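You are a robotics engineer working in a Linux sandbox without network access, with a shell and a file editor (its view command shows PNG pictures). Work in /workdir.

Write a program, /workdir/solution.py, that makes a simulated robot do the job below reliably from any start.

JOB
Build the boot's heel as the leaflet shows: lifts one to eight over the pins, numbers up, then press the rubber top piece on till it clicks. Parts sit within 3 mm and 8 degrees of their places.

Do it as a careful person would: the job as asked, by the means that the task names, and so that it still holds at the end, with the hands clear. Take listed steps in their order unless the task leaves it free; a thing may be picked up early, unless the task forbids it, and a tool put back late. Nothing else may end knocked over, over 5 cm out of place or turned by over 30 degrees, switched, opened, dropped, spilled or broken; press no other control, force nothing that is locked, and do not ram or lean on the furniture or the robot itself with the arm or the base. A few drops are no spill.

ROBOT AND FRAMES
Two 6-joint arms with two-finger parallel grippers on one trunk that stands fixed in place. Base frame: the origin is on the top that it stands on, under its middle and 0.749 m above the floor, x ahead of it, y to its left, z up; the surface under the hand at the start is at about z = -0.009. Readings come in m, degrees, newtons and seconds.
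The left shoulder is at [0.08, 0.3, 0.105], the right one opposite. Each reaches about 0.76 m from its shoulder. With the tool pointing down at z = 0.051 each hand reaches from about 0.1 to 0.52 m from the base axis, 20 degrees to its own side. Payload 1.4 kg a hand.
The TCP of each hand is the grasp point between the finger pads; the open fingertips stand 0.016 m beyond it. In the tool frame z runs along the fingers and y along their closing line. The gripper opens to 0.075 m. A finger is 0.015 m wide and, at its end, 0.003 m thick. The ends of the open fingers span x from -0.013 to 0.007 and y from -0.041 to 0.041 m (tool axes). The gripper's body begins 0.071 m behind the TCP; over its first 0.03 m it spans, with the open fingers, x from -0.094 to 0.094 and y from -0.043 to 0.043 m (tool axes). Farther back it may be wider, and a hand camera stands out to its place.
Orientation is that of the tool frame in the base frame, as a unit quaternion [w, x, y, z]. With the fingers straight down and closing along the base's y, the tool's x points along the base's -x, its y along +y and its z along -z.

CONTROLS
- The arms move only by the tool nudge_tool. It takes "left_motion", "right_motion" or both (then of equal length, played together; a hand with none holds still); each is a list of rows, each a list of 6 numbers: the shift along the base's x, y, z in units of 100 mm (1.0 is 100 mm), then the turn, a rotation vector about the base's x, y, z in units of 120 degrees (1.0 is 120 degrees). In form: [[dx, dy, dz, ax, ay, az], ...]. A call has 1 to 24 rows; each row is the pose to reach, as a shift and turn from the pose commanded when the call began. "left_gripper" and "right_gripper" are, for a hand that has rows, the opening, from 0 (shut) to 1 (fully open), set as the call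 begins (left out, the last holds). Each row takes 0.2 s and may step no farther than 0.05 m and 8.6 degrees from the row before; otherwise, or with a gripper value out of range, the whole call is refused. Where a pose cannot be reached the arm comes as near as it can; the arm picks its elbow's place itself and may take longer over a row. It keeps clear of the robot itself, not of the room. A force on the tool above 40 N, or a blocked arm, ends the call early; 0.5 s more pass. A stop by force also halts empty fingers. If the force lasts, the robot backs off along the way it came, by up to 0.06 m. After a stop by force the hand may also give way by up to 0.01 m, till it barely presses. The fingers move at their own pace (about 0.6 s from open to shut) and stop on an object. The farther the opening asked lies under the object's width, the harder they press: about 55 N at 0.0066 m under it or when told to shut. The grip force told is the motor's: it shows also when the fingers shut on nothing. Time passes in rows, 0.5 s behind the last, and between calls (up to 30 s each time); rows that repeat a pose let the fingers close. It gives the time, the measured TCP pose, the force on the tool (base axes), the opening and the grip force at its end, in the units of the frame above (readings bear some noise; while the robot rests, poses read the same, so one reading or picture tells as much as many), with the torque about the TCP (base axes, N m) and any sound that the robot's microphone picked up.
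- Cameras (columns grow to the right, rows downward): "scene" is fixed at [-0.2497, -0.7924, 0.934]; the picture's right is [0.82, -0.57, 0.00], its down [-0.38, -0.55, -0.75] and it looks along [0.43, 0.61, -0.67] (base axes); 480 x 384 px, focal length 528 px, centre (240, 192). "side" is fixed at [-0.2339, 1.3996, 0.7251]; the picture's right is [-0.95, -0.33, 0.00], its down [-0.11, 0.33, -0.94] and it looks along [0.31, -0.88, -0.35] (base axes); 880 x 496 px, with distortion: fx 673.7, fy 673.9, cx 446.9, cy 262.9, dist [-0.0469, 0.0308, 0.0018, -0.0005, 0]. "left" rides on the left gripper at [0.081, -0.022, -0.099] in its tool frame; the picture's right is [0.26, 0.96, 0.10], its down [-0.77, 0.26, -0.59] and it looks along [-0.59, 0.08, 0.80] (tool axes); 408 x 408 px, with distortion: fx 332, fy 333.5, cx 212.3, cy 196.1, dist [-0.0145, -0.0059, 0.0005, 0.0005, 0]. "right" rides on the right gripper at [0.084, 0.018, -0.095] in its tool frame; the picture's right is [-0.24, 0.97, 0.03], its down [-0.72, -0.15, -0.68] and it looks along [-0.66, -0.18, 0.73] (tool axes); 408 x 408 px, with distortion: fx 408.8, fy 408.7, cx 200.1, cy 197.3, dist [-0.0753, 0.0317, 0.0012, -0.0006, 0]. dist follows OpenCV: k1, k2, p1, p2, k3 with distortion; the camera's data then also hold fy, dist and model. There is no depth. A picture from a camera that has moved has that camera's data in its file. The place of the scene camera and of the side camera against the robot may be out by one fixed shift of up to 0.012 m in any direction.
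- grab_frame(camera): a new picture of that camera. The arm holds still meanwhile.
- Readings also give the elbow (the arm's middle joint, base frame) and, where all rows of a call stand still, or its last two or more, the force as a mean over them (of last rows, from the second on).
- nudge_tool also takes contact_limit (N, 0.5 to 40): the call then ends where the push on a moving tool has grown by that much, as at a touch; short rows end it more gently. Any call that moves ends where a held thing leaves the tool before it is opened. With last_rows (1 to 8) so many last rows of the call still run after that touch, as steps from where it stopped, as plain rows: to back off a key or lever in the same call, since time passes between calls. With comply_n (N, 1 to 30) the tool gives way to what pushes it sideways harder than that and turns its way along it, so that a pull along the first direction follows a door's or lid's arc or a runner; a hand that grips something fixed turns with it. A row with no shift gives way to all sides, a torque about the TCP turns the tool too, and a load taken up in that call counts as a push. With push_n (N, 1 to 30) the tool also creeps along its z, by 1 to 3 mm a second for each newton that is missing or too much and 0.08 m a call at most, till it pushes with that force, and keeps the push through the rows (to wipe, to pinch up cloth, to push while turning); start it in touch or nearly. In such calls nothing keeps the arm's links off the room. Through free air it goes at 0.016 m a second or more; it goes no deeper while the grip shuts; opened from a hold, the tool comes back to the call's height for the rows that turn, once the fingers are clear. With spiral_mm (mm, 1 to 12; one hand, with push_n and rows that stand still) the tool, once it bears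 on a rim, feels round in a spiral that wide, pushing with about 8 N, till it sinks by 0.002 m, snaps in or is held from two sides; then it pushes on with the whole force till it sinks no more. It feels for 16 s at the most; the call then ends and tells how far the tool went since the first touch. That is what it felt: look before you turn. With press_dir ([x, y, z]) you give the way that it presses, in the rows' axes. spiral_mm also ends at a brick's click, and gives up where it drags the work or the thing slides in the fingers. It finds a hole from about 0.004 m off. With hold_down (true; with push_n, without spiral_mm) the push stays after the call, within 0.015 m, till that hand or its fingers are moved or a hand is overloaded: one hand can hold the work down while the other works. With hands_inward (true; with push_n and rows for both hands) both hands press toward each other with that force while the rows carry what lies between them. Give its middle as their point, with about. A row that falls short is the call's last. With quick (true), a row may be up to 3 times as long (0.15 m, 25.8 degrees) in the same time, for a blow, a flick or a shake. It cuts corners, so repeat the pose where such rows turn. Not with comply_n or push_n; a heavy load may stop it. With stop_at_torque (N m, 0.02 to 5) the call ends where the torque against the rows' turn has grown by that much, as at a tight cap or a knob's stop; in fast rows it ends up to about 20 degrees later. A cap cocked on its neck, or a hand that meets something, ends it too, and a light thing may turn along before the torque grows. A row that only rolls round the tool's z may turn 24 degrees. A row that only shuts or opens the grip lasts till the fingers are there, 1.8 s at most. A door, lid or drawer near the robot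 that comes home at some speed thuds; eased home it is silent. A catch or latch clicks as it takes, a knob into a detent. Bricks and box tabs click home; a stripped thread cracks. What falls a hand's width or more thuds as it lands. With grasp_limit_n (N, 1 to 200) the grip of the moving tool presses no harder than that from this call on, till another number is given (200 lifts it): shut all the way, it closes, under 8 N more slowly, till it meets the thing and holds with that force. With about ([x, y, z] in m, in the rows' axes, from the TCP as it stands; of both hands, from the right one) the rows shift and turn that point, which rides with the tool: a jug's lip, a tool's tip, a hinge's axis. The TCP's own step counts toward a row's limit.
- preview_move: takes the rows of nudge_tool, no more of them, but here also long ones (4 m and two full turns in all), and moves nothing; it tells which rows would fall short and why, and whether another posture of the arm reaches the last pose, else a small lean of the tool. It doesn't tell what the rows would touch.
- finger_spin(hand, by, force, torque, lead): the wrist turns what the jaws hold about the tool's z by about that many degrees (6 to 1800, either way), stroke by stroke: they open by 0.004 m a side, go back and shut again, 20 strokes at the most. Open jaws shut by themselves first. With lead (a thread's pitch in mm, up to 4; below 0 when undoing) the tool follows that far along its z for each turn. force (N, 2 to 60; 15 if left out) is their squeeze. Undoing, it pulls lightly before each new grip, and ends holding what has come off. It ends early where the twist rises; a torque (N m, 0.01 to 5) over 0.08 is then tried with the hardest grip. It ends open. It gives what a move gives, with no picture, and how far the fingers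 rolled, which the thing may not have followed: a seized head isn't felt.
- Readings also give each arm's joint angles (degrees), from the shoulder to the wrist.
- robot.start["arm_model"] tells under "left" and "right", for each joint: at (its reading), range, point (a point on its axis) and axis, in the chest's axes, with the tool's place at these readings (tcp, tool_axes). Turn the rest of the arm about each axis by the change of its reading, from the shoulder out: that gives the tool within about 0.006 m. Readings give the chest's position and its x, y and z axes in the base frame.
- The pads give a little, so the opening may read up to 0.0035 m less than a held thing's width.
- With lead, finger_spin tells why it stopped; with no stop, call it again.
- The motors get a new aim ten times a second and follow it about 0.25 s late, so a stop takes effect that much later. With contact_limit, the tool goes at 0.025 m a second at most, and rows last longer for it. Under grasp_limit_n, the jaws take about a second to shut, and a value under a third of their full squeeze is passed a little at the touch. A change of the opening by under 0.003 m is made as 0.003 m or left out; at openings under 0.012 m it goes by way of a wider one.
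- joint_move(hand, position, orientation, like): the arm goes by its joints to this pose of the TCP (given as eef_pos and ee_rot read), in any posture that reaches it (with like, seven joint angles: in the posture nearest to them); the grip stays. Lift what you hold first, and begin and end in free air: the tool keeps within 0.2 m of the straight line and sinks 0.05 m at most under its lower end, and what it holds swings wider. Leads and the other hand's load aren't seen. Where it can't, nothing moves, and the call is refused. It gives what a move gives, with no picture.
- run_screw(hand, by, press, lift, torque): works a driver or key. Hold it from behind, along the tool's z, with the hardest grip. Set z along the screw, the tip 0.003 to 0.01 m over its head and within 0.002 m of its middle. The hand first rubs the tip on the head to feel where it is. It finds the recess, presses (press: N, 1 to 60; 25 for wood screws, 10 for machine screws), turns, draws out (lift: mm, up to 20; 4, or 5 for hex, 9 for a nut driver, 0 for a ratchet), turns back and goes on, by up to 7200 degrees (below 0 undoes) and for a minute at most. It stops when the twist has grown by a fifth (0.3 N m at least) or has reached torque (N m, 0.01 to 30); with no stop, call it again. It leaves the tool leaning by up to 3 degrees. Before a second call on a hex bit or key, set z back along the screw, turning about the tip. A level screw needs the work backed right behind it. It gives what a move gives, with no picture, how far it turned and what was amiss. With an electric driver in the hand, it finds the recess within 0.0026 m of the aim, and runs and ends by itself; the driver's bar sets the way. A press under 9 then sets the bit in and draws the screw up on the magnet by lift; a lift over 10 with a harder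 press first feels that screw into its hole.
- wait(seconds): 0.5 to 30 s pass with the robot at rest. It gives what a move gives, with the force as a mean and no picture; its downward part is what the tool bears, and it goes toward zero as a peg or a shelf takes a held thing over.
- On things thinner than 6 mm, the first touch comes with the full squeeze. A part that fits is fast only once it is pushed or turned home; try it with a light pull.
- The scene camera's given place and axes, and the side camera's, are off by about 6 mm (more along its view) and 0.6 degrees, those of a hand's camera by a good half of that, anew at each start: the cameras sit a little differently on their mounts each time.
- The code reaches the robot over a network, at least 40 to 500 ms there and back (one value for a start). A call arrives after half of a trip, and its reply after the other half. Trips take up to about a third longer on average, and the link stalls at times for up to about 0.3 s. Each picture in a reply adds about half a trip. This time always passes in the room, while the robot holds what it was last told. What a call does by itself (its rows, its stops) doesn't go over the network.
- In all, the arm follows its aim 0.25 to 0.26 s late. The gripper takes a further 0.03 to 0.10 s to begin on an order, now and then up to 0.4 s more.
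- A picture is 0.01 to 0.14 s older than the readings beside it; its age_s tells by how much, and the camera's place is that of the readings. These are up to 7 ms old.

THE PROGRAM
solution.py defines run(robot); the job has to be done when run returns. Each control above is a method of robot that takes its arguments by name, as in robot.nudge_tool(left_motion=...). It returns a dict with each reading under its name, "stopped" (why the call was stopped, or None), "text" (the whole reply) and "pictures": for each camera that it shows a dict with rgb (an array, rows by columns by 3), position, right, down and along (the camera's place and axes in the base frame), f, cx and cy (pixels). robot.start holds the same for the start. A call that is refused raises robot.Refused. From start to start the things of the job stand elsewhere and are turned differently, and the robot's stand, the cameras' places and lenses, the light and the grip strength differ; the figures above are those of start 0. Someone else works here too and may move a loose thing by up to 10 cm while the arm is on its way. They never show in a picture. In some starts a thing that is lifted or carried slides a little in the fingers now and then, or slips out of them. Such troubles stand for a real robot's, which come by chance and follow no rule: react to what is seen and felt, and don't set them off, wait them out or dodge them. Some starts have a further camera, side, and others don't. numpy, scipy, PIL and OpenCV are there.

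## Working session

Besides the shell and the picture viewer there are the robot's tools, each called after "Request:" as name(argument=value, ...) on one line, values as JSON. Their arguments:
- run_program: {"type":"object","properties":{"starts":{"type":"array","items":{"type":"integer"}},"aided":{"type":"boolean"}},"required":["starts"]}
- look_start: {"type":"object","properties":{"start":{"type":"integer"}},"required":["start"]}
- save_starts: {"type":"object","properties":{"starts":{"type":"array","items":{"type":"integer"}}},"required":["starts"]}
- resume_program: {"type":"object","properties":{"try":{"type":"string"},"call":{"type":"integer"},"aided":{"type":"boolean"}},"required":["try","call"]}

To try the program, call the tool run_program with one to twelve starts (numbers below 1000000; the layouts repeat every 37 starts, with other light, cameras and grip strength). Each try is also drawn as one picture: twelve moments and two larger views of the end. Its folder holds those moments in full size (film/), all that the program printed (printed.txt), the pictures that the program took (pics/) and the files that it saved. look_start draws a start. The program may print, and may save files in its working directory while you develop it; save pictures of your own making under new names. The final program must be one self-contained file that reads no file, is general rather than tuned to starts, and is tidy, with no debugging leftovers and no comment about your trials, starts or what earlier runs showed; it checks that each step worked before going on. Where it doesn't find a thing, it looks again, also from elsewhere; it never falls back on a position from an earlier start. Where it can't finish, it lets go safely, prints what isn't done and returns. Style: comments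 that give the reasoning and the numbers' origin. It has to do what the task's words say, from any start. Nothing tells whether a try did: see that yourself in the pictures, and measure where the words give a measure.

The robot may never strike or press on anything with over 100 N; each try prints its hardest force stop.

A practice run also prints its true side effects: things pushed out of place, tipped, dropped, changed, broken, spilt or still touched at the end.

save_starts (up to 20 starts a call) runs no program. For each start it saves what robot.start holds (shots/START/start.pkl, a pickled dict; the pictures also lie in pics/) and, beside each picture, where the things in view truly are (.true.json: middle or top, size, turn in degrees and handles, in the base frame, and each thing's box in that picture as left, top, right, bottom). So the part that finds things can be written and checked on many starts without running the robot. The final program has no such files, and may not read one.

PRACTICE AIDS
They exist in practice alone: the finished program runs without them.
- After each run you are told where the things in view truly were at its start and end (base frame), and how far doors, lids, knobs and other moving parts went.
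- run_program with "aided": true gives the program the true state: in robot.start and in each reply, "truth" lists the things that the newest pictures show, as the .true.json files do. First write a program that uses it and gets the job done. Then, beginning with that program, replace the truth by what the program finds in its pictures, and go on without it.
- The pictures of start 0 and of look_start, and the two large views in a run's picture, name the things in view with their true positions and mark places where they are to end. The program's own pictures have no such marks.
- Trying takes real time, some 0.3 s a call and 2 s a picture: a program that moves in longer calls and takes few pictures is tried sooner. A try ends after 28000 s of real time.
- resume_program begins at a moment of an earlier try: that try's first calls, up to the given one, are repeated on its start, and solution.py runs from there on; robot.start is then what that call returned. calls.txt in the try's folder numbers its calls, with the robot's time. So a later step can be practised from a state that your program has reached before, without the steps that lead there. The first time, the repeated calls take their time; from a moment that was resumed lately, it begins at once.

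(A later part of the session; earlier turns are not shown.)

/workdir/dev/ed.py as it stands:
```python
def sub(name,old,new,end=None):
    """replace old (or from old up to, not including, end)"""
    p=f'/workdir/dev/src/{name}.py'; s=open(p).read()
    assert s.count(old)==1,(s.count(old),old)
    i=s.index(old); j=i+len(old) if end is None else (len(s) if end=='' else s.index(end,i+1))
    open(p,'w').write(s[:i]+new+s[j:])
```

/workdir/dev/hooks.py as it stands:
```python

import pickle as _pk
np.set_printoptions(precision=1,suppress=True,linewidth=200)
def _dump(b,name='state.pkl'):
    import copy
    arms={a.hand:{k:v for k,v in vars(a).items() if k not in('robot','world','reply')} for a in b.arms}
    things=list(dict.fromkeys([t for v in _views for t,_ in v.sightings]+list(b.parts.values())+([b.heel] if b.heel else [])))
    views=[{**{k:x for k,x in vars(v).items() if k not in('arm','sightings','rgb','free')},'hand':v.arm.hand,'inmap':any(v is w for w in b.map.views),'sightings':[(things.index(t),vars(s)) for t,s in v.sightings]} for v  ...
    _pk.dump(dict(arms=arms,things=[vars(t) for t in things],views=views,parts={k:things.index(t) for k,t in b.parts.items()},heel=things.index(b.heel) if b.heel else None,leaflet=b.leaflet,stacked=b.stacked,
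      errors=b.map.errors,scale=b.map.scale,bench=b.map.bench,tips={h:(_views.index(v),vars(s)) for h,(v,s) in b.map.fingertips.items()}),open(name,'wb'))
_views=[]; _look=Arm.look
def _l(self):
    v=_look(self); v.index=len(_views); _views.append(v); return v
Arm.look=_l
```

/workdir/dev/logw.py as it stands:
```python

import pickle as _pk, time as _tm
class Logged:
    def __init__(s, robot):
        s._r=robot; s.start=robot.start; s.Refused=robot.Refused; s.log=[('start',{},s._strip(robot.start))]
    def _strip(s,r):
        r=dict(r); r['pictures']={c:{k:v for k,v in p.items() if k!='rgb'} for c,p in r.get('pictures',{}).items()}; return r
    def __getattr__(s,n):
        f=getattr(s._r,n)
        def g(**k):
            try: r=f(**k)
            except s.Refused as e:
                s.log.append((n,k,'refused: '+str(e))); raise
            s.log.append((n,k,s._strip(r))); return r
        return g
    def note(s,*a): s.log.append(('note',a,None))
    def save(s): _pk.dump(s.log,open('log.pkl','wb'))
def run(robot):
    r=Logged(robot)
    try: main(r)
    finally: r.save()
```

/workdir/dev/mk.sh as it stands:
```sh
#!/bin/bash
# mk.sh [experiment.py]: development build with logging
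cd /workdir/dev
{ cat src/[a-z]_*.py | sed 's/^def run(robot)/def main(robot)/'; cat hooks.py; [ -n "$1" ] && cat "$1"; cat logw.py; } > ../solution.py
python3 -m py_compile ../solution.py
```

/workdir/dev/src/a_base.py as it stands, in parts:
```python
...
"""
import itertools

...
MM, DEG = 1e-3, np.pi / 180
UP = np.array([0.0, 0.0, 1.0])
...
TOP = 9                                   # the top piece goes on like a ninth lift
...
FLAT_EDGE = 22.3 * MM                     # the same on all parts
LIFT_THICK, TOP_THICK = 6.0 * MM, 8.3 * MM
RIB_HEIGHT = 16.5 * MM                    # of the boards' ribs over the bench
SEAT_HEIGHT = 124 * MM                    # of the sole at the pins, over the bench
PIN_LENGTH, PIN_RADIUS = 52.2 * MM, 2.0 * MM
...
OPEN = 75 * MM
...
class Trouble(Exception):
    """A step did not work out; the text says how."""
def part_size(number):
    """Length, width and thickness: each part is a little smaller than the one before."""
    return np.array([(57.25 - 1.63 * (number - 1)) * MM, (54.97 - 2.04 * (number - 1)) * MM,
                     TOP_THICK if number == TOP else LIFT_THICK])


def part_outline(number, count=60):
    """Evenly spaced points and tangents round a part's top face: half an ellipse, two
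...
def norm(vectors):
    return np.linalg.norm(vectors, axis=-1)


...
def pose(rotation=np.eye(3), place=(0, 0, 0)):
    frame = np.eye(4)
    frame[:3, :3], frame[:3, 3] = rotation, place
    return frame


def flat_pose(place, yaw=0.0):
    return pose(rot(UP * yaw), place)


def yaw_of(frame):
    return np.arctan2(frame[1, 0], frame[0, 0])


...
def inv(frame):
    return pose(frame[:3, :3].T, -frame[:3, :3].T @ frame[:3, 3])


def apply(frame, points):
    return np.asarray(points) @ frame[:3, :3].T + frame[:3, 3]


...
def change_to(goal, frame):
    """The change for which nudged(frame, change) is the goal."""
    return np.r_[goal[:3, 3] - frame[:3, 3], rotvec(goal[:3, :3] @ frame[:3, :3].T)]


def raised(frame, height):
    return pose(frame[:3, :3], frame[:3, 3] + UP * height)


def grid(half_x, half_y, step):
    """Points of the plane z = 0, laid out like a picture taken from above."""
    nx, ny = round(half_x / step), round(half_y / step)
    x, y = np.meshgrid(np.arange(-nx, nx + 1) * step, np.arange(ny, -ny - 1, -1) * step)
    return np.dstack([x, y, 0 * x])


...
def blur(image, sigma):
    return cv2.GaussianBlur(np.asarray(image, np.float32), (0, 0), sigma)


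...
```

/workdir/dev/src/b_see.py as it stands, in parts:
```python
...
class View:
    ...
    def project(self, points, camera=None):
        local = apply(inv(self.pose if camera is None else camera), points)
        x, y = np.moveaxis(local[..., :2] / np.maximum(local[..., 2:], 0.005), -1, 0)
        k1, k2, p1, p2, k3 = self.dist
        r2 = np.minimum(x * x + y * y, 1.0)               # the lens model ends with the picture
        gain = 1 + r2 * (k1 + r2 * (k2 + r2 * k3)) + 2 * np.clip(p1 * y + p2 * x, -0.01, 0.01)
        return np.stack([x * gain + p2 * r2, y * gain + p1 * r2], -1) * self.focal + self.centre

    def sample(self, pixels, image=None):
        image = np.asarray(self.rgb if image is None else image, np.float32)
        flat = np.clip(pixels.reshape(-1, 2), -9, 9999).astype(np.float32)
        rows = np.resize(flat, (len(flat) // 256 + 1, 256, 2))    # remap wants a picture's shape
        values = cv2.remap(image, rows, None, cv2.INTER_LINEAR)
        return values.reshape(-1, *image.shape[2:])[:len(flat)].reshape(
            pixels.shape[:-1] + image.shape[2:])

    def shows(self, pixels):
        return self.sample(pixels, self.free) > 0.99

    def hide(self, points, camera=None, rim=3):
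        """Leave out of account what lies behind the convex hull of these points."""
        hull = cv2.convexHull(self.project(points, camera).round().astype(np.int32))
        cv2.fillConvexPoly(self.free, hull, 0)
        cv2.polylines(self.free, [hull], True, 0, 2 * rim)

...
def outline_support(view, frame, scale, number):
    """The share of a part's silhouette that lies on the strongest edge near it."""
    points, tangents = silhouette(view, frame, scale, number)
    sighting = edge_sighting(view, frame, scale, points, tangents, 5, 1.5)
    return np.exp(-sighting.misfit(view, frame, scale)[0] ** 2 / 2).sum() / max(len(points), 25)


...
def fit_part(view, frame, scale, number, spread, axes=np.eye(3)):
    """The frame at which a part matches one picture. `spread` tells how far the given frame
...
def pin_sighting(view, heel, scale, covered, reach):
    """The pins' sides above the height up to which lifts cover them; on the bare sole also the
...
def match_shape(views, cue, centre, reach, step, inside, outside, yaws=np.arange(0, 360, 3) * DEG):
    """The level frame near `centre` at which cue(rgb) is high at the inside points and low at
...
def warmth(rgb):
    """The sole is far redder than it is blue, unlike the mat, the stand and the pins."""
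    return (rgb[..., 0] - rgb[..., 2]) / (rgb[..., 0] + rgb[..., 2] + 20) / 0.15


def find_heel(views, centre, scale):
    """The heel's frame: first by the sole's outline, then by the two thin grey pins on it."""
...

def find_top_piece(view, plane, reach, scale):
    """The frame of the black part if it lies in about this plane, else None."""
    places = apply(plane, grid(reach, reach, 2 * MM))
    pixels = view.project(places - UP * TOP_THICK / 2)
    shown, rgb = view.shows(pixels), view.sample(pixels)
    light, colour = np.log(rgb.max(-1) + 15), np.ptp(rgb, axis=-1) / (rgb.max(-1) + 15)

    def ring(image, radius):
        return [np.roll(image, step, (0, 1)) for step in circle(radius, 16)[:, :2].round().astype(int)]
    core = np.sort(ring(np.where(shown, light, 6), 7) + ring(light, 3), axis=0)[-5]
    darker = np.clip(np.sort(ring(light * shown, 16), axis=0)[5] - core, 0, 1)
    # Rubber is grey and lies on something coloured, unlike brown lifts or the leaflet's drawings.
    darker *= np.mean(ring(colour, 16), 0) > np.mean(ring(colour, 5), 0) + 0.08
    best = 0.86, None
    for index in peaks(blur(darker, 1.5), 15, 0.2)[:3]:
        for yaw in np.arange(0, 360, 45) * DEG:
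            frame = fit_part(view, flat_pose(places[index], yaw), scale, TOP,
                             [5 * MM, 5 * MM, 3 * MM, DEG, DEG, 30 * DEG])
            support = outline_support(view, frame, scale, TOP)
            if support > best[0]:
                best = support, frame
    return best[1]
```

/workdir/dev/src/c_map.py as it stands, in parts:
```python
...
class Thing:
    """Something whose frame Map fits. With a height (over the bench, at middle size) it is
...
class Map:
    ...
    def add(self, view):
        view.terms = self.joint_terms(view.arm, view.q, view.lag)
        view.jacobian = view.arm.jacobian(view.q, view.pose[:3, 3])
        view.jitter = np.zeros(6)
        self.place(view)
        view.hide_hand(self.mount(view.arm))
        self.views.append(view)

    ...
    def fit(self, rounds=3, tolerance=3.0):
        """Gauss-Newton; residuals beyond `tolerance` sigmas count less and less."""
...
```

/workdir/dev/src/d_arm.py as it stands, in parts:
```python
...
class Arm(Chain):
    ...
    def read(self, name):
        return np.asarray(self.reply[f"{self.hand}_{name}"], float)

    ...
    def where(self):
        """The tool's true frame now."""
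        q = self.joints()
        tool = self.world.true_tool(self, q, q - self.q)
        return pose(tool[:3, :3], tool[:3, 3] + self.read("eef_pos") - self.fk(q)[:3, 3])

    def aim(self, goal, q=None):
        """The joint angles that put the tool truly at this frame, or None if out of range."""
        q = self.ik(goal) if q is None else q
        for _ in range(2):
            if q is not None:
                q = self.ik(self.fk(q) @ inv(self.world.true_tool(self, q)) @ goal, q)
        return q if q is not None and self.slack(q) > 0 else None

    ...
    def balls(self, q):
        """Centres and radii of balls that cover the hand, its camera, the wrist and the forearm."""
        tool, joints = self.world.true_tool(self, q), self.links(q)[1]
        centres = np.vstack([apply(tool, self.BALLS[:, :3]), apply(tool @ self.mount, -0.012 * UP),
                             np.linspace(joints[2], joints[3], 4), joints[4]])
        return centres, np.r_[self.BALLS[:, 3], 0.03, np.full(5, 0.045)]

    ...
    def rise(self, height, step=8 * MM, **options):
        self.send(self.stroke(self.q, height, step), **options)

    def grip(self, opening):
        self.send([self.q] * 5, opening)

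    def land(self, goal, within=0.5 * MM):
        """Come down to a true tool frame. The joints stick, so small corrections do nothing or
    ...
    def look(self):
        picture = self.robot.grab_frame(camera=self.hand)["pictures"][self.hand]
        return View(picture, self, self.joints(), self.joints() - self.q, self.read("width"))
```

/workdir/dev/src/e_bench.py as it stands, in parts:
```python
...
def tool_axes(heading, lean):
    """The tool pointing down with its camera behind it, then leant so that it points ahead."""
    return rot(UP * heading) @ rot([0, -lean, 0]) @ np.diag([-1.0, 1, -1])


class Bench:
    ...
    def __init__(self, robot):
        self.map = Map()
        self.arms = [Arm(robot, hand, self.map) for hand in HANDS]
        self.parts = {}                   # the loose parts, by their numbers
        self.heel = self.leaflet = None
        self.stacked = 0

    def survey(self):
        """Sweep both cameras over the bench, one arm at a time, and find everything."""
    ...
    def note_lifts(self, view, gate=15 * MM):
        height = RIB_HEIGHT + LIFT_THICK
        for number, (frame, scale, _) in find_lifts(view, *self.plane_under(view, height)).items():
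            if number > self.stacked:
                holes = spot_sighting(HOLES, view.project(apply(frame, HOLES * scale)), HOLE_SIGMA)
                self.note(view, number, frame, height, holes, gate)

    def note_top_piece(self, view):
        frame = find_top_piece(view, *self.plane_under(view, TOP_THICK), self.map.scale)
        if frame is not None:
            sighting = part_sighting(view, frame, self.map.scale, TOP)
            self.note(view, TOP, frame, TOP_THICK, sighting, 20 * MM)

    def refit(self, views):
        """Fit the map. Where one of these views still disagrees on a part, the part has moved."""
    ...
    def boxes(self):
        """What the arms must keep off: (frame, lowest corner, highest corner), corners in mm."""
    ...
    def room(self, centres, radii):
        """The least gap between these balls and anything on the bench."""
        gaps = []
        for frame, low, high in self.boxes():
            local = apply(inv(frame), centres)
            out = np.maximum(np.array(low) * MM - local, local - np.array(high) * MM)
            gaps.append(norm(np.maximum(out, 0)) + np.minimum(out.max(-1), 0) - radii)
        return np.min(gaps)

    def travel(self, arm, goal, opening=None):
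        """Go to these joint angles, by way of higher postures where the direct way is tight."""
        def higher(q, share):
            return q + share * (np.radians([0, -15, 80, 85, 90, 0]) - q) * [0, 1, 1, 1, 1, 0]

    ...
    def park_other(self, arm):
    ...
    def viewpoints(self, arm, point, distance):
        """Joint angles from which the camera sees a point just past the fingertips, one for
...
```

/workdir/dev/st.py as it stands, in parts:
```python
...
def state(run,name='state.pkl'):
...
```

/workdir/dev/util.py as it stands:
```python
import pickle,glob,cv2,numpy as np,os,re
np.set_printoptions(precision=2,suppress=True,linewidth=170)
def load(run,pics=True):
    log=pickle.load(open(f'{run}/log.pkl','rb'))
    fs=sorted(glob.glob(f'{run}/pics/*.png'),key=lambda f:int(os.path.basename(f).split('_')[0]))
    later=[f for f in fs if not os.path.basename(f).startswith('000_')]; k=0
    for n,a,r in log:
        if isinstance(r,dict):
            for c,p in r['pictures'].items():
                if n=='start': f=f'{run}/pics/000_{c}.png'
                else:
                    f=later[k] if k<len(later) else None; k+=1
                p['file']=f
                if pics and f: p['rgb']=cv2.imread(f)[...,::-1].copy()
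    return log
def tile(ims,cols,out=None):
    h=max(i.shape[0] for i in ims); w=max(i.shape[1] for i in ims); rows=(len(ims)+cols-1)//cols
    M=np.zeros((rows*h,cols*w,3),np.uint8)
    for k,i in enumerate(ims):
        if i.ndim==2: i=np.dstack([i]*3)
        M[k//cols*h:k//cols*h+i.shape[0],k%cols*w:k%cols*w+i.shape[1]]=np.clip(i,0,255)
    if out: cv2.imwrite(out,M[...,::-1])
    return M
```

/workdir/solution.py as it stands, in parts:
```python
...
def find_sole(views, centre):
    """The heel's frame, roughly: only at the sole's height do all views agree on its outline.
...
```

View /tmp/o.png

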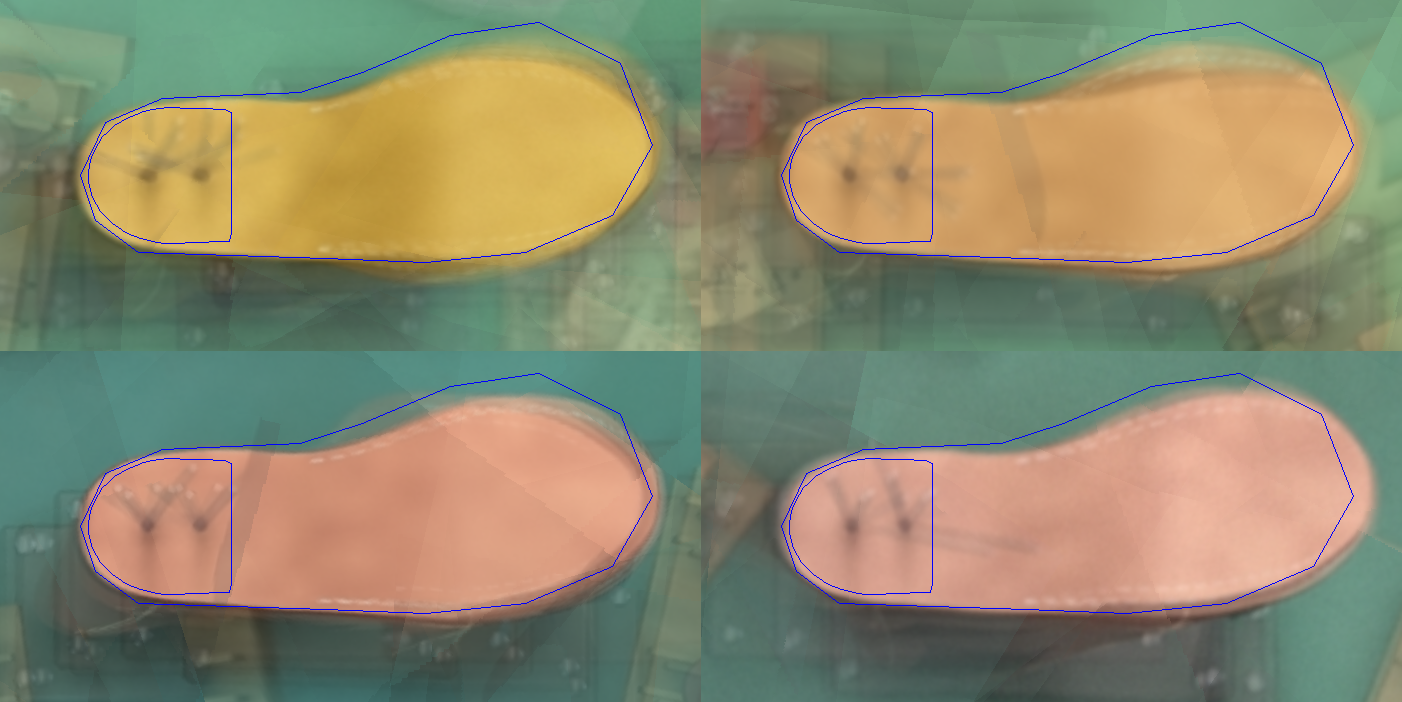

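```bash
cd /workdir/dev && export OMP_NUM_THREADS=1 && rm -f /tmp/o.png && python3 - <<'E'
from ed import sub
sub('a_base','SEAT_HEIGHT = 124','SEAT_HEIGHT = 126')
sub('a_base','52.2 * MM, 2.0 * MM','52 * MM, 1.8 * MM')
sub('a_base','SOLE = ','''SOLE = np.array([[-39, 0], [-32, -19], [-12, -30], [60, -33], [110, -37], [150, -30], [182, -13],
                 [194, 12], [182, 37], [150, 50], [115, 48], [75, 33], [50, 29], [-10, 30],
                 [-30, 21]]) * MM
''','LEAFLET_SIZE')
sub('b_see','''    return max((match_shape(views, thin_grey''','''    return match_shape(views, thin_grey, sole[:3, 3], 35 * MM, 0.7 * MM, pins, around,
                       yaw_of(sole) + np.arange(-5, 6) * DEG)[1]


''','def find_leaflet')
sub('b_see','[0.05, 0.09]) * 0.01 ','[0.05, 0.09]) * 0.012')
sub('e_bench','''        middle = np.r_[(places.min(0) + places.max(0))[:2] / 2, self.map.bench + SEAT_HEIGHT]
        self.heel = Thing(find_sole(views, middle)[1], SEAT_HEIGHT, 5 * MM)
''','''        middle = (places.min(0) + places.max(0)) / 2      # the boot stands between the boards
        middle[2] = self.map.bench + SEAT_HEIGHT * self.map.scale
        self.heel = Thing(find_heel(views, middle, self.map.scale), SEAT_HEIGHT, 3 * MM)
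''')
sub('e_bench','(25, -36, -60), (195, 62, 22) ','(25, -38, -60), (200, 52, 28) ')
E
cat > src/f_job.py <<'E'
# ---------------------------------------------------------------------------------- the job

class Job(Bench):
    HOVER = 45 * MM

    def __init__(self, robot):
        super().__init__(robot)
        self.held = None                  # the frame of the part in the hand, in the tool's frame

    def measure_heel(self):
        """Look at the pins from every side that each arm can reach."""
        views = []
        for arm in self.arms[::-1]:
            for q in self.viewpoints(arm, apply(self.heel.frame, 30 * MM * UP), 0.21):
                self.park_other(arm)
                self.travel(arm, q)
                views.append(arm.look())
                self.map.add(views[-1])
        for reach in (16, 6, 4):
            for view in views:
                pins = pin_sighting(view, self.heel.frame, self.map.scale, 0, reach)
                view.sightings = [(self.heel, pins)]
            self.map.fit(2, 30)
            self.map.fit()

    def place_of(self, number):
        """A part's frame on the finished heel."""
        height = (number - 1) * LIFT_THICK + part_size(number)[2]
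        return raised(self.heel.frame, height * self.map.scale)

    def over_pins(self, number, gap):
        return raised(self.heel.frame, (PIN_LENGTH + part_size(number)[2]) * self.map.scale + gap)

    def grasps(self, number, frame):
        """Ways to take a part by its edges: (the tool's frame in the part's, opening, cost)."""
        length, width, thick = part_size(number) * self.map.scale
        on_ribs = abs(frame[2, 3] - self.map.bench - RIB_HEIGHT - thick) < 3 * MM
        for quarter, lean in itertools.product(range(4), np.arange(-12, 37, 6) * DEG):
            axes, lengthwise = tool_axes(quarter * 90 * DEG, lean), quarter % 2
            # Beside the ribs the fingertips may reach past the lift; elsewhere they end above it.
            depth = thick + (1.5 * MM if on_ribs and not lengthwise else -0.7 * MM)
            place = -axes @ PAD_MIDDLE
            place[0] += (FLAT_EDGE * self.map.scale - length / 2) * lengthwise
            place[2] = -depth - (PAD_END @ axes[2]).min()
            yield pose(axes, place), length if lengthwise else width, 3 * lengthwise + 12 * lean ** 2

    def effort(self, arm, low, high):
        """How awkward it is for the tool to come down from one frame to another."""
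        cost, q = 0, None
        for tool in (high, low):
            q = arm.aim(tool, q)
            if q is None:
                return np.inf
            slack, room = arm.slack(q) - 1.5 * DEG, self.room(*arm.balls(q)) + 5 * MM
            if min(slack, room) <= 0:
                return np.inf
            cost += 3 * DEG / slack + 10 * MM / room + 3 * norm(tool[:3, 3] - arm.points[0])
        return cost

    def choose_grasp(self, number, frame):
        """The best (cost, arm, grasp, opening) that takes a part from this frame to the heel."""
        options = [(np.inf, None, None, None)]
        for arm, (grasp, opening, cost) in itertools.product(self.arms, self.grasps(number, frame)):
            cost += self.effort(arm, self.place_of(number) @ grasp, self.over_pins(number, 20 * MM) @ grasp)
            if cost < np.inf:
                cost += self.effort(arm, frame @ grasp, raised(frame @ grasp, self.HOVER))
                options.append((cost, arm, grasp, opening))
        return min(options, key=lambda option: option[0])

    def observe(self, arm, number):
        """Take a picture, bring the map up to date, and tell whether it shows this loose part."""
        view = arm.look()
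        self.map.add(view)
        if number == TOP:
            self.note_top_piece(view)
        else:
            self.note_lifts(view)
        self.map.fit(2, 30)
        self.refit([view])
        return any(thing is self.parts.get(number) for thing, _ in view.sightings)

    def take(self, arm, number, grasp, opening):
        thing = self.parts[number]
        self.park_other(arm)
        self.travel(arm, arm.aim(raised(thing.frame @ grasp, self.HOVER)), OPEN)
        for last in (False, True):
            if not self.observe(arm, number):
                del self.parts[number]
            if self.parts.get(number) is not thing:
                raise Trouble("it is no longer where it was")
            if not last:
                arm.land(raised(thing.frame @ grasp, 14 * MM))
        arm.grip(opening + 16 * MM)
        arm.rise((thing.frame @ grasp)[2, 3] - arm.where()[2, 3], 2.5 * MM)
        arm.grip(0)
        self.held = inv(arm.where()) @ thing.frame
        del self.parts[number]
        self.see_held(arm, number)
        arm.rise(self.HOVER)
        self.see_held(arm, number)

    def see_held(self, arm, number):
        view = arm.look()
        self.map.add(view)
        frame = fit_part(view, view.tool @ self.held, self.map.scale, number,
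                         [3 * MM, 2 * MM, 2 * MM, 3 * DEG, 6 * DEG, 3 * DEG], view.tool[:3, :3])
        self.held = inv(view.tool) @ frame
        return view

    def thread(self, arm, number):
        self.travel(arm, arm.aim(self.over_pins(number, 20 * MM) @ inv(self.held)))
        for _ in range(3):
            arm.land(self.over_pins(number, 5 * MM) @ inv(self.held))
            view = self.see_held(arm, number)
            outline = part_outline(number)[0]
            view.hide(apply(view.tool @ self.held, np.vstack([outline, outline - UP * part_size(number)[2]]) * self.map.scale))
            view.sightings = [(self.heel, pin_sighting(view, self.heel.frame, self.map.scale, min(self.stacked, 7) * LIFT_THICK, 5))]
            self.map.fit()
            miss = change_to(self.over_pins(number, 5 * MM), view.tool @ self.held)
            if norm(miss[:2]) < 0.8 * MM:
                break
        arm.rise(-13 * MM, 2 * MM)
        self.see_held(arm, number)
        arm.rise(self.place_of(number)[2, 3] + 2.5 * MM - (arm.where() @ self.held)[2, 3], 4 * MM)
        self.see_held(arm, number)
        arm.grip(OPEN)
        arm.rise(self.over_pins(number, 20 * MM)[2, 3] - self.place_of(number)[2, 3])
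        self.map.add(arm.look())
        self.stacked = number


E
python3 - <<'E'
from ed import sub
sub('a_base','FINGER_HULL = ','''PAD_MIDDLE, PAD_END = np.array([0, 0, 12]) * MM, np.array([[6, 0, 15.5], [-7, 0, 15.5]]) * MM
FINGER_HULL = ''')
E
cat > x2.py <<'E'
def main(robot):
    b=Job(robot); out=open('trace.txt','w')
    sh=b.see_held
    def see(arm,n):
        v=sh(arm,n); v.held=b.held; v.number=n; f=v.tool@b.held; c=change_to(b.held,inv(G[0])); h=change_to(inv(b.heel.frame)@f,np.eye(4))
        print('  v%d'%v.index,'held',c[:3]/MM,c[3:]/DEG,'sup %.2f'%outline_support(v,f,b.map.scale,n),'heel',h[:3]/MM,h[3:]/DEG,'F',arm.read('wrist_force'),'w %.1f'%(arm.read('width')/MM),file=out); return v
    b.see_held=see; G=[0]
    try:
        b.survey(); b.measure_heel()
        for n in range(1,10):
            cost,arm,g,op=b.choose_grasp(n,b.parts[n].frame); G[0]=g
            print(n,arm.hand,'cost %.1f'%cost,g[:3,2],'op %.1f'%(op/MM),file=out)
            b.take(arm,n,g,op); b.thread(arm,n)
    except Trouble as e: print(e)
    finally: _dump(b); out.close()
E
./mk.sh x2.py; cat > /tmp/t.py <<'E'
import sys; sys.path.insert(0,'/workdir/dev')
from st import *
for s in(0,14,21,28):
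    b,V=state(f'009_start{s}'); M=b.map
    c=b.heel.frame[:3,3].copy(); c[2]=M.bench+SEAT_HEIGHT*M.scale
    b.heel=Thing(find_heel(V[:28],c,M.scale)); [b.note_top_piece(v) for v in V[:28]]; t0=time.time(); o=[]
    for n in range(1,10):
        cost,arm,g,op=b.choose_grasp(n,b.parts[n].frame)
        o.append('%s %d/%d %.1f'%(arm.hand[0],round(np.arctan2(-g[0,1],g[1,1])/DEG),round(np.arcsin(-g[2,0])/DEG),cost) if arm else None)
    print(s,b.heel.frame[:3,3]*1000,o,'%.0f'%(time.time()-t0))
E
python3 /tmp/t.py
```

```text
0 [310.19  16.3  116.38] [None, None, None, 'l 0/24 14.6', None, 'r 180/24 8.0', 'l 0/24 8.6', None, 'r 90/30 16.4'] 3
14 [227.82 -23.28 118.66] [None, None, None, 'l 0/18 19.5', 'r 90/18 11.0', 'r 90/18 10.9', 'r 90/18 10.6', 'r 90/18 11.2', None] 2
21 [352.28 252.17 114.65] [None, None, None, None, 'l 90/12 9.9', None, 'l 90/12 9.8', 'l 90/12 9.4', None] 2
28 [ 358.85 -212.43  120.  ] [None, None, None, 'r 90/18 13.4', None, 'r 90/30 13.4', 'r 90/18 10.7', None, None] 2
```

```bash
cd /workdir/dev && export OMP_NUM_THREADS=1 && python3 - <<'E'
from ed import sub
sub('b_see','''    return match_shape(views, thin_grey''','''    matches = [match_shape(views, thin_grey, sole[:3, 3] + UP * height * MM, 35 * MM, 0.7 * MM, pins,
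                           around, yaw_of(sole) + np.arange(-5, 6) * DEG) for height in range(-6, 11, 2)]
    return max(matches, key=lambda match: match[0])[1]


''','def find_leaflet')
sub('e_bench','''        yield heel, (-40, -34, -140), (25, 34, 55)                # the heel with its pins
        yield heel, (25, -38, -60), (200, 52, 28)                 # the foot
''','''        yield heel, (-40, -32, -140), (50, 32, 0)                 # the boot's leg
        yield heel, (-30, -24, 0), (22, 24, 6 * self.stacked)     # the lifts on it
        yield heel, (-13, -2, 0), (13, 2, 54)                     # the pins
        yield heel, (50, -38, -60), (200, 52, 28)                 # the foot
''')
E
python3 /tmp/t.py
```

```text
0 [305.99  23.3  126.38] [None, 'l 0/30 9.1', 'r 180/24 7.9', 'l 0/30 10.7', None, 'r 180/24 7.6', 'l 0/30 9.5', None, None] 3
14 [227.82 -22.58 128.66] ['r 90/24 12.5', None, None, 'l 0/18 12.9', 'r 90/24 10.9', 'r 90/24 11.2', 'r 90/18 11.1', 'r 90/18 11.8', None] 2
21 [352.98 252.17 124.65] [None, None, None, None, 'l 90/18 9.5', None, 'l 90/18 9.9', 'l 90/18 9.6', None] 2
28 [ 358.85 -211.73  130.  ] ['r 90/24 13.1', 'r 90/24 11.7', 'r 90/18 10.8', 'r 90/18 11.9', None, 'r 90/30 13.1', 'r 90/18 11.1', None, None] 2
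```

```bash
cd /workdir/dev && export OMP_NUM_THREADS=1 && python3 - <<'E'
from ed import sub
sub('b_see','def warmth(rgb)','''def find_heel(views, centre, scale):
    """The heel's frame: first by the sole's outline, then by the two pins on it."""
    def warm(rgb):                        # the sole is far redder than blue, unlike mat and stand
        return np.clip((rgb[..., 0] - rgb[..., 2]) / (rgb[..., 0] + rgb[..., 2] + 20) / 0.15, 0, 1)

    def thin_dark(rgb):
        red = blur(np.log(rgb[..., 0] + 15), 0.7)
        return np.minimum(cv2.morphologyEx(red, cv2.MORPH_BLACKHAT, np.ones((11, 11))) / 0.4, 1)
''','    points = (grid(0.135')
sub('b_see','lambda rgb: np.clip(warmth(rgb), 0, 1)','warm')
sub('b_see','match_shape(views, thin_grey','match_shape(views, thin_dark')
sub('b_see','range(-6, 11, 2)','(-6, -3, 0, 3, 6)')
E
cat >> /tmp/t.py <<'E'
    if s in(0,21):
      for arm in b.arms:
        for n in(1,8):
          print(arm.hand,n,'heel',np.reshape([b.effort(arm,b.place_of(n)@g,b.over_pins(n,20*MM)@g) for g,_,_ in b.grasps(n,b.parts[n].frame)],(4,-1))[:,2:].round(1).tolist())
E
python3 /tmp/t.py
```

```text
0 [305.99  24.   110.38] [None, 'l 0/24 7.9', 'r 180/24 7.7', 'l 0/24 9.3', 'l 180/-12 10.9', 'r 180/18 7.4', 'l 0/24 8.2', None, 'l 180/-12 9.5'] 3
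left 1 heel [[inf, inf, inf, 5.1, 3.5, 3.3, 3.2], [inf, inf, inf, 5.3, 4.6, 4.0, 3.5], [inf, inf, inf, inf, inf, inf, inf], [inf, inf, inf, inf, inf, inf, inf]]
left 8 heel [[inf, inf, inf, 5.0, 3.4, 3.1, 3.0], [inf, inf, inf, 3.5, 3.1, 3.0, 2.9], [inf, inf, inf, inf, inf, inf, inf], [inf, inf, inf, inf, inf, inf, inf]]
right 1 heel [[inf, inf, inf, inf, inf, inf, inf], [inf, inf, inf, inf, inf, inf, 5.1], [inf, inf, inf, 4.2, 3.5, 4.5, inf], [inf, inf, inf, inf, inf, inf, inf]]
right 8 heel [[inf, inf, inf, inf, inf, inf, inf], [inf, inf, inf, inf, inf, inf, 4.1], [inf, inf, inf, 4.2, 3.3, 3.2, 3.1], [inf, inf, inf, inf, inf, inf, inf]]
14 [227.82 -23.28 112.66] ['r 90/18 12.1', None, None, 'l 0/18 10.9', 'r 90/18 10.2', 'r 90/18 10.4', 'r 90/18 10.3', 'r 90/18 10.9', None] 2
21 [352.28 252.17 108.65] [None, None, None, None, 'l 90/12 9.1', None, 'l 90/12 9.5', 'l 90/12 9.1', None] 2
left 1 heel [[inf, inf, inf, inf, inf, inf, inf], [inf, inf, 5.1, 4.7, 4.1, 3.5, 3.1], [inf, inf, inf, inf, inf, inf, inf], [inf, inf, inf, inf, inf, inf, inf]]
left 8 heel [[inf, inf, inf, inf, inf, inf, inf], [inf, inf, 3.0, 2.7, 2.6, 2.5, 2.5], [inf, inf, inf, inf, inf, inf, inf], [inf, inf, inf, inf, inf, inf, inf]]
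right 1 heel [[inf, inf, inf, inf, inf, inf, inf], [inf, inf, inf, inf, inf, inf, inf], [inf, inf, inf, inf, inf, inf, inf], [inf, inf, inf, inf, inf, inf, inf]]
right 8 heel [[inf, inf, inf, inf, inf, inf, inf], [inf, inf, inf, inf, inf, inf, inf], [inf, inf, inf, inf, inf, inf, inf], [inf, inf, inf, inf, inf, inf, inf]]
28 [ 358.15 -212.43  114.  ] ['r 90/24 13.0', 'r 90/18 11.1', 'r 90/18 10.2', 'r 90/18 11.3', None, 'r 90/30 13.0', 'r 90/18 10.5', None, None] 2
```

```bash
cd /workdir/dev && export OMP_NUM_THREADS=1 && python3 - <<'E'
from ed import sub
sub('b_see','''    matches = [match_shape(views, thin_dark''','''    return match_shape(views, thin_dark, sole[:3, 3], 35 * MM, 0.7 * MM, pins, around,
                       yaw_of(sole) + np.arange(-5, 6) * DEG)[1]


''','def find_leaflet')
E
cat > /tmp/t.py <<'E'
import sys; sys.path.insert(0,'/workdir/dev')
from st import *
def why(b,arm,tools):
    out=[]
    for T in tools:
        lo,hi=arm.low,arm.high; arm.low,arm.high=lo-9,hi+9; q=arm.aim(T); arm.low,arm.high=lo,hi
        if q is None: return 'noik'
        sl=np.minimum(q-lo,hi-q)
        if sl.min()<1.5*DEG: return 'j%d:%.0f'%(sl.argmin()+1,sl.min()/DEG)
        c,r=arm.balls(q); G=[]
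        for f,l,h in b.boxes():
            o=np.maximum(np.array(l)*MM-apply(inv(f),c),apply(inv(f),c)-np.array(h)*MM); G.append(norm(np.maximum(o,0))+np.minimum(o.max(-1),0)-r)
        G=np.array(G); out.append((G.min(),np.unravel_index(G.argmin(),G.shape)))
    g,i=min(out); return 'ok' if g>0.005 else 'box%d/ball%d:%.0f'%(*i,g*1000)
for s in(0,14,21,28):
    b,V=state(f'009_start{s}'); M=b.map
    c=b.heel.frame[:3,3].copy(); c[2]=M.bench+SEAT_HEIGHT*M.scale
    b.heel=Thing(find_heel(V[:28],c,M.scale)); [b.note_top_piece(v) for v in V[:28]]; print(s,b.heel.frame[:3,3]*1000)
    for n in range(1,10):
        F=b.parts[n].frame
        if b.choose_grasp(n,F)[1] is None:
            print('  ',n,[(arm.hand[0],i//9*90,i%9*6-12,why(b,arm,[F@g,raised(F@g,0.045)])) for arm in b.arms for i,(g,_,_) in enumerate(b.grasps(n,F)) if i%9 in(5,6) and b.effort(arm,b.place_of(n)@g,b.over_pins(n,20*MM)@g)<99])
print(np.degrees([arm.low,arm.high]))
E
python3 /tmp/t.py
```

```text
0 [305.29  24.7  116.38]
   1 [('l', 0, 24, 'noik'), ('l', 90, 18, 'noik'), ('l', 90, 24, 'noik'), ('r', 180, 18, 'box8/ball5:-10'), ('r', 180, 24, 'box8/ball5:-17')]
   8 [('l', 0, 24, 'noik'), ('l', 90, 18, 'noik'), ('l', 90, 24, 'noik'), ('r', 180, 18, 'j6:-30'), ('r', 180, 24, 'j6:-34')]
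14 [227.82 -21.88 118.66]
   2 [('l', 0, 18, 'j6:-14'), ('l', 0, 24, 'j6:-19'), ('r', 90, 18, 'j6:-31'), ('r', 90, 24, 'j6:-33')]
   3 [('l', 0, 18, 'j6:-62'), ('l', 0, 24, 'j6:-62'), ('r', 90, 18, 'j6:-24'), ('r', 90, 24, 'j6:-27')]
   9 [('l', 0, 18, 'j4:0'), ('l', 0, 24, 'j4:-3'), ('r', 90, 18, 'j6:-39'), ('r', 90, 24, 'j6:-42')]
21 [350.88 252.17 114.65]
   1 [('l', 90, 18, 'j6:-37'), ('l', 90, 24, 'j6:-39')]
   2 [('l', 90, 18, 'j6:-35'), ('l', 90, 24, 'j6:-38')]
   3 [('l', 90, 18, 'j6:-11'), ('l', 90, 24, 'j6:-15')]
   4 [('l', 90, 18, 'j6:-55'), ('l', 90, 24, 'j6:-55')]
   6 [('l', 90, 18, 'noik'), ('l', 90, 24, 'noik')]
   9 [('l', 90, 18, 'noik'), ('l', 90, 24, 'noik')]
28 [ 357.45 -212.43  120.  ]
   5 [('r', 90, 18, 'j6:1'), ('r', 90, 24, 'j6:-2')]
   8 [('r', 90, 18, 'j6:-32'), ('r', 90, 24, 'j6:-34')]
   9 [('r', 90, 18, 'noik'), ('r', 90, 24, 'noik')]Traceback (most recent call last):
  File "/tmp/t.py", line 23, in <module>
    print(np.degrees([arm.low,arm.high]))
                      ^^^
NameError: name 'arm' is not defined. Did you mean: 'Arm'?
```

```bash
cd /workdir/dev && export OMP_NUM_THREADS=1 && python3 - <<'E'
from ed import sub
sub('b_see','def find_top_piece','''def mat_counts(views, places):
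    """For each place: how many views show it, and how many of them show the green or blue mat."""
    shown = mat = 0
    for view in views:
        pixels = view.project(places)
        red, green, _ = np.moveaxis(view.sample(pixels, blur(view.rgb, 1.5)), -1, 0)
        shown += view.shows(pixels)
        mat += view.shows(pixels) & (green > 1.15 * red + 8)
    return shown, mat


def find_top_piece''')
sub('e_bench','''        for view in views:
            self.note_top_piece(view)
        self.refit(views)
''','''        for view in views:
            self.note_top_piece(view)
        self.refit(views)
        self.homes = [thing for number, thing in self.parts.items() if number != TOP]
        self.chart_mat(views)

    def chart_mat(self, views):
        """Find bare spots to lay a part on, and what else stands about (a shoe, a tin)."""
        places = grid(0.4, 0.8, 0.01) + [0.4, 0, self.map.bench]
        bare = ndimage.distance_transform_edt(mat_counts(views, places)[1] > 0) > 6.5
        self.bare_spots = places[::6, ::6][bare[::6, ::6]]
        shown, mat = mat_counts(views, places + 0.05 * UP)
        solid = places[ndimage.binary_erosion((shown > 1) & (mat == 0)) & (places[..., 0] > 0.25)]
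        known = [thing.frame[:3, 3] for thing in self.parts.values()]
        known += list(apply(self.heel.frame, [[x, 0, -SEAT_HEIGHT] for x in (-0.03, 0.08, 0.18)]))
        before = apply(inv(self.leaflet), solid)
        self.clutter = solid[(norm(solid[:, None] - known).min(1) > 0.11)
                             & ((before[:, 0] < -0.06) | (abs(before[:, 1]) > 0.25))]
''')
sub('e_bench','''        return np.min(gaps)
''','''        out = centres - self.clutter[:, None]
        out[..., 2] = np.maximum(out[..., 2] - 0.13, 0)           # the tin is the tallest
        return min(np.min(gaps), (norm(out) - radii).min(initial=1))
''')
sub('e_bench','''        self.heel = self.leaflet = None
''','''        self.homes = []                   # the lifts as they first lay, along the boards' ribs
        self.heel = self.leaflet = self.bare_spots = self.clutter = None
''')
sub('f_job','    def grasps(self','''    def grasps(self, number, frame):
        """Ways to take a part by its edges, each with each arm."""
        length, width, thick = part_size(number) * self.map.scale
        ribs = [home.frame[:3, 0] for home in self.homes
                if norm(home.frame[:3, 3] - frame[:3, 3]) < 8 * MM]
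        for quarter, lean in itertools.product(range(4), np.arange(-12, 37, 6) * DEG):
            axes, lengthwise = tool_axes(quarter * 90 * DEG, lean), quarter % 2
            # Beside the ribs the fingertips may reach past the lift; elsewhere they end above it.
            beside = any(abs(rib @ frame[:3, :3] @ axes[:, 1]) < 0.3 for rib in ribs)
            place = -axes @ PAD_MIDDLE
            place[0] += (FLAT_EDGE * self.map.scale - length / 2) * lengthwise
            place[2] = (-1.5 * MM if beside else 0.5 * MM) - thick - (PAD_END @ axes[2]).min()
            for arm in self.arms:
                yield Grasp(arm, pose(axes, place), length if lengthwise else width,
                            2 * lengthwise + 12 * lean ** 2)

    def effort(self, grasp, frame, height):
        """How awkward it is to bring a part down to this frame from that much higher."""
        arm, cost, q = grasp.arm, 0, None
        for tool in (raised(frame @ grasp.tool, height), frame @ grasp.tool):
            q = arm.aim(tool, q)
            if q is None:
                return np.inf
            slack, room = arm.slack(q) - 1.5 * DEG, self.room(*arm.balls(q)) + 5 * MM
            if min(slack, room) <= 0:
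                return np.inf
            cost += 3 * DEG / slack + 10 * MM / room + 3 * norm(tool[:3, 3] - arm.points[0])
        return cost

    def plan(self, number):
        """The grasp to take a part with, and where to lay it down first, turned or nearer,
        if no grasp is good both where it lies and at the heel (else None)."""
        frame, place = self.parts[number].frame, self.place_of(number)
        grasps = list(self.grasps(number, frame))
        drop = self.over_pins(number, 20 * MM)[2, 3] - place[2, 3]

        def with_effort(costs, frame, height=self.HOVER):
            return np.array([cost + self.effort(grasp, frame, height) if cost < np.inf else cost
                             for grasp, cost in zip(grasps, costs)])
        here = with_effort([grasp.cost for grasp in grasps], frame)
        there = with_effort([grasp.cost for grasp in grasps], place, drop)
        direct = with_effort(there, frame)
        best = direct.min(), grasps[direct.argmin()], None
        spots = self.bare_spots + UP * part_size(number)[2] * self.map.scale
        others = np.array([thing.frame[:3, 3] for thing in self.parts.values()])
        spots = spots[norm(spots[:, None] - others).min(1) > 0.09]
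        handy = sum(abs(norm(spots - grasps[costs.argmin()].arm.points[0]) - 0.3) for costs in (here, there))
        for index, spot in enumerate([frame[:3, 3], *spots[np.argsort(handy + 0.3 * norm(spots - frame[:3, 3]))[:8]]]):
            if best[0] < (14 if index == 0 else 24):
                break
            for yaw in np.arange(0, 360, 30) * DEG:
                rest = flat_pose(spot, yaw_of(frame) + yaw)
                second = with_effort(there, rest).min()
                first = with_effort(here + second, rest)
                if first.min() < best[0]:
                    best = first.min(), grasps[first.argmin()], rest
        if best[0] == np.inf:
            raise Trouble("no arm can bring it to the heel")
        return best[1:]

''','    def observe(self')
sub('f_job','class Job(Bench):','''Grasp = collections.namedtuple("Grasp", "arm tool opening cost")      # tool: in the part's frame


class Job(Bench):''')
sub('a_base','import itertools','import collections\nimport itertools')
sub('f_job','''    def take(self, arm, number, grasp, opening):
        thing = self.parts[number]
''','''    def lay_down(self, arm, number, rest):
        self.travel(arm, arm.aim(raised(rest, self.HOVER) @ inv(self.held)))
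        arm.land(raised(rest, 12 * MM) @ inv(self.held), 1.5 * MM)
        arm.rise(rest[2, 3] + 0.5 * MM - (arm.where() @ self.held)[2, 3], 3 * MM)
        arm.grip(arm.read("width") + 16 * MM)
        self.held = None
        self.parts[number] = Thing(rest, (rest[2, 3] - self.map.bench) / self.map.scale)
        arm.rise(self.HOVER)
        self.observe(arm, number)

    def take(self, number, plan):
        thing = self.parts[number]
        arm, grasp, opening, _ = plan
''')
E
cat > x2.py <<'E'
def main(robot):
    b=Job(robot); out=open('trace.txt','w')
    sh=b.see_held
    def see(arm,n):
        v=sh(arm,n); v.held=b.held; v.number=n; f=v.tool@b.held; c=change_to(b.held,inv(G[0])); h=change_to(inv(b.heel.frame)@f,np.eye(4))
        print('  v%d'%v.index,'held',c[:3]/MM,c[3:]/DEG,'sup %.2f'%outline_support(v,f,b.map.scale,n),*(('heel',h[:3]/MM,h[3:]/DEG) if norm(h[:2])<0.03 else ()),'F',arm.read('wrist_force').round().astype(int),'w %.1f'%(arm.read('width')/MM),file=out); return v
    b.see_held=see; G=[0]
    try:
        b.survey(); b.measure_heel()
        for n in range(1,10):
          for k in range(4):
            g,rest=b.plan(n); G[0]=g.tool
            print(n,g.arm.hand,round(np.arctan2(-g.tool[0,1],g.tool[1,1])/DEG),round(np.arcsin(-g.tool[2,0])/DEG),'op %.1f'%(g.opening/MM),rest is not None,file=out)
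            try: b.take(n,g)
            except Stopped: raise
            except Trouble as e: print(e,file=out); continue
            if rest is None: b.thread(g.arm,n); break
            b.lay_down(g.arm,n,rest)
    except Trouble as e: print(e)
    finally: _dump(b); out.close()
E
./mk.sh x2.py; cat > /tmp/t.py <<'E'
import sys; sys.path.insert(0,'/workdir/dev')
from st import *
for s in(0,14,21,28):
    b,V=state(f'009_start{s}'); M=b.map
    c=b.heel.frame[:3,3].copy(); c[2]=M.bench+SEAT_HEIGHT*M.scale
    b.heel=Thing(find_heel(V[:28],c,M.scale)); [b.note_top_piece(v) for v in V[:28]]; t0=time.time(); o=[]
    b.homes=[b.parts[k] for k in range(1,9)]; b.chart_mat(V[:28])
    for n in range(1,10):
        g,r=b.plan(n); T=g.tool; F=b.parts.pop(n).frame
        o.append('%s %d/%d'%(g.arm.hand[0],round(np.arctan2(-T[0,1],T[1,1])/DEG),round(np.arcsin(-T[2,0])/DEG))+(' via %.0fmm %.0f'%(norm(change_to(r,F)[:3])/MM,change_to(r,F)[5]/DEG) if r is not None else ''))
    print(s,len(b.bare_spots),len(b.clutter),o,'%.0f'%(time.time()-t0))
E
python3 /tmp/t.py
```

```text
0 78 856 ['r 180/0 via 0mm 30', 'l 0/24', 'r 180/24', 'l 0/24', 'l 180/-12', 'r 180/24', 'l 0/24', 'r -90/12 via 0mm 120', 'l 180/0 via 0mm -30'] 9
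14 68 1313 ['r 90/18', 'l 180/-12 via 0mm 30', 'l -90/-12 via 0mm 150', 'l 0/18', 'r 90/18', 'r 90/18', 'r 90/18', 'r 90/18', 'r 180/-12 via 0mm 150'] 7
21 60 962 ['r 0/0 via 0mm 90', 'l 0/0 via 0mm -120', 'l 0/0 via 0mm -90', 'r 0/0 via 0mm -90', 'l 90/12', 'r 0/-6 via 0mm 90', 'l 90/12', 'l 90/12', 'l 0/-12 via 0mm 120'] 12
28 78 417 ['r 90/24', 'r 90/18', 'r 90/18', 'r 90/18', 'l 180/0 via 0mm -60', 'r 90/30', 'r 90/18', 'r -90/6 via 0mm 60', 'r 0/-6 via 0mm 150'] 7
```

Request:
run_program(starts=[0])

```text
start 0: the program crashed; ended at 474 s after 222 calls; force stops 0; side effects: none; picture: runs/010_start0/film.png
truly, at the start (base frame, m): heel lift middle [0.218, -0.31, 0.011], turned 93.0 degrees; heel lift middle [0.338, 0.285, 0.011], turned 59.0 degrees; heel lift middle [0.321, -0.249, 0.011], turned -119.0 degrees; heel lift middle [0.303, 0.211, 0.011], turned 60.0 degrees; heel lift middle [0.378, 0.176, 0.011], turned 69.0 degrees; heel lift middle [0.293, -0.335, 0.011], turned -110.0 degrees; heel lift middle [0.411, 0.256, 0.011], turned 55.0 degrees; heel lift middle [0.234, -0.238, 0.011], turned 54.0 degrees; rubber top piece middle [0.153, 0.173, -0.004], turned 57.0 degrees; ribbed board middle [0.362, 0.234, 0.0], turned -111.0 degrees; ribbed board middle [0.265, -0.286, 0.0], turned -103.0 degrees; sneaker middle [0.55, -0.458, 0.038], turned 57.0 degrees; heel leaflet middle [0.568, -0.099, 0.122], turned -113.0 degrees; sealed cement tin middle [0.795, 0.199, 0.058], turned 54.0 degrees
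truly, at the end (base frame, m): heel lift middle [0.177, 0.114, -0.006], turned -161.0 degrees; heel lift middle [0.464, -0.022, -0.006], turned -142.0 degrees; heel lift middle [0.253, 0.433, -0.006], turned 131.0 degrees; heel lift middle [0.303, 0.211, 0.011], turned 60.0 degrees; heel lift middle [0.378, 0.176, 0.011], turned 69.0 degrees; heel lift middle [0.293, -0.335, 0.011], turned -110.0 degrees; heel lift middle [0.411, 0.256, 0.011], turned 55.0 degrees; heel lift middle [0.234, -0.238, 0.011], turned 54.0 degrees; rubber top piece middle [0.153, 0.173, -0.004], turned 57.0 degrees; ribbed board middle [0.362, 0.234, 0.0], turned -111.0 degrees; ribbed board middle [0.265, -0.286, 0.0], turned -103.0 degrees; heel leaflet middle [0.568, -0.099, 0.122], turned -113.0 degrees; sneaker middle [0.55, -0.458, 0.038], turned 57.0 degrees
Traceback (most recent call last):
  File "solution.py", line 1250, in run
    try: main(r)
         ~~~~^^^
  File "solution.py", line 1222, in main
    g,rest=b.plan(n); G[0]=g.tool
           ~~~~~~^^^
  File "solution.py", line 1096, in plan
    frame, place = self.parts[number].frame, self.place_of(number)
                   ~~~~~~~~~~^^^^^^^^
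KeyError: 4
```

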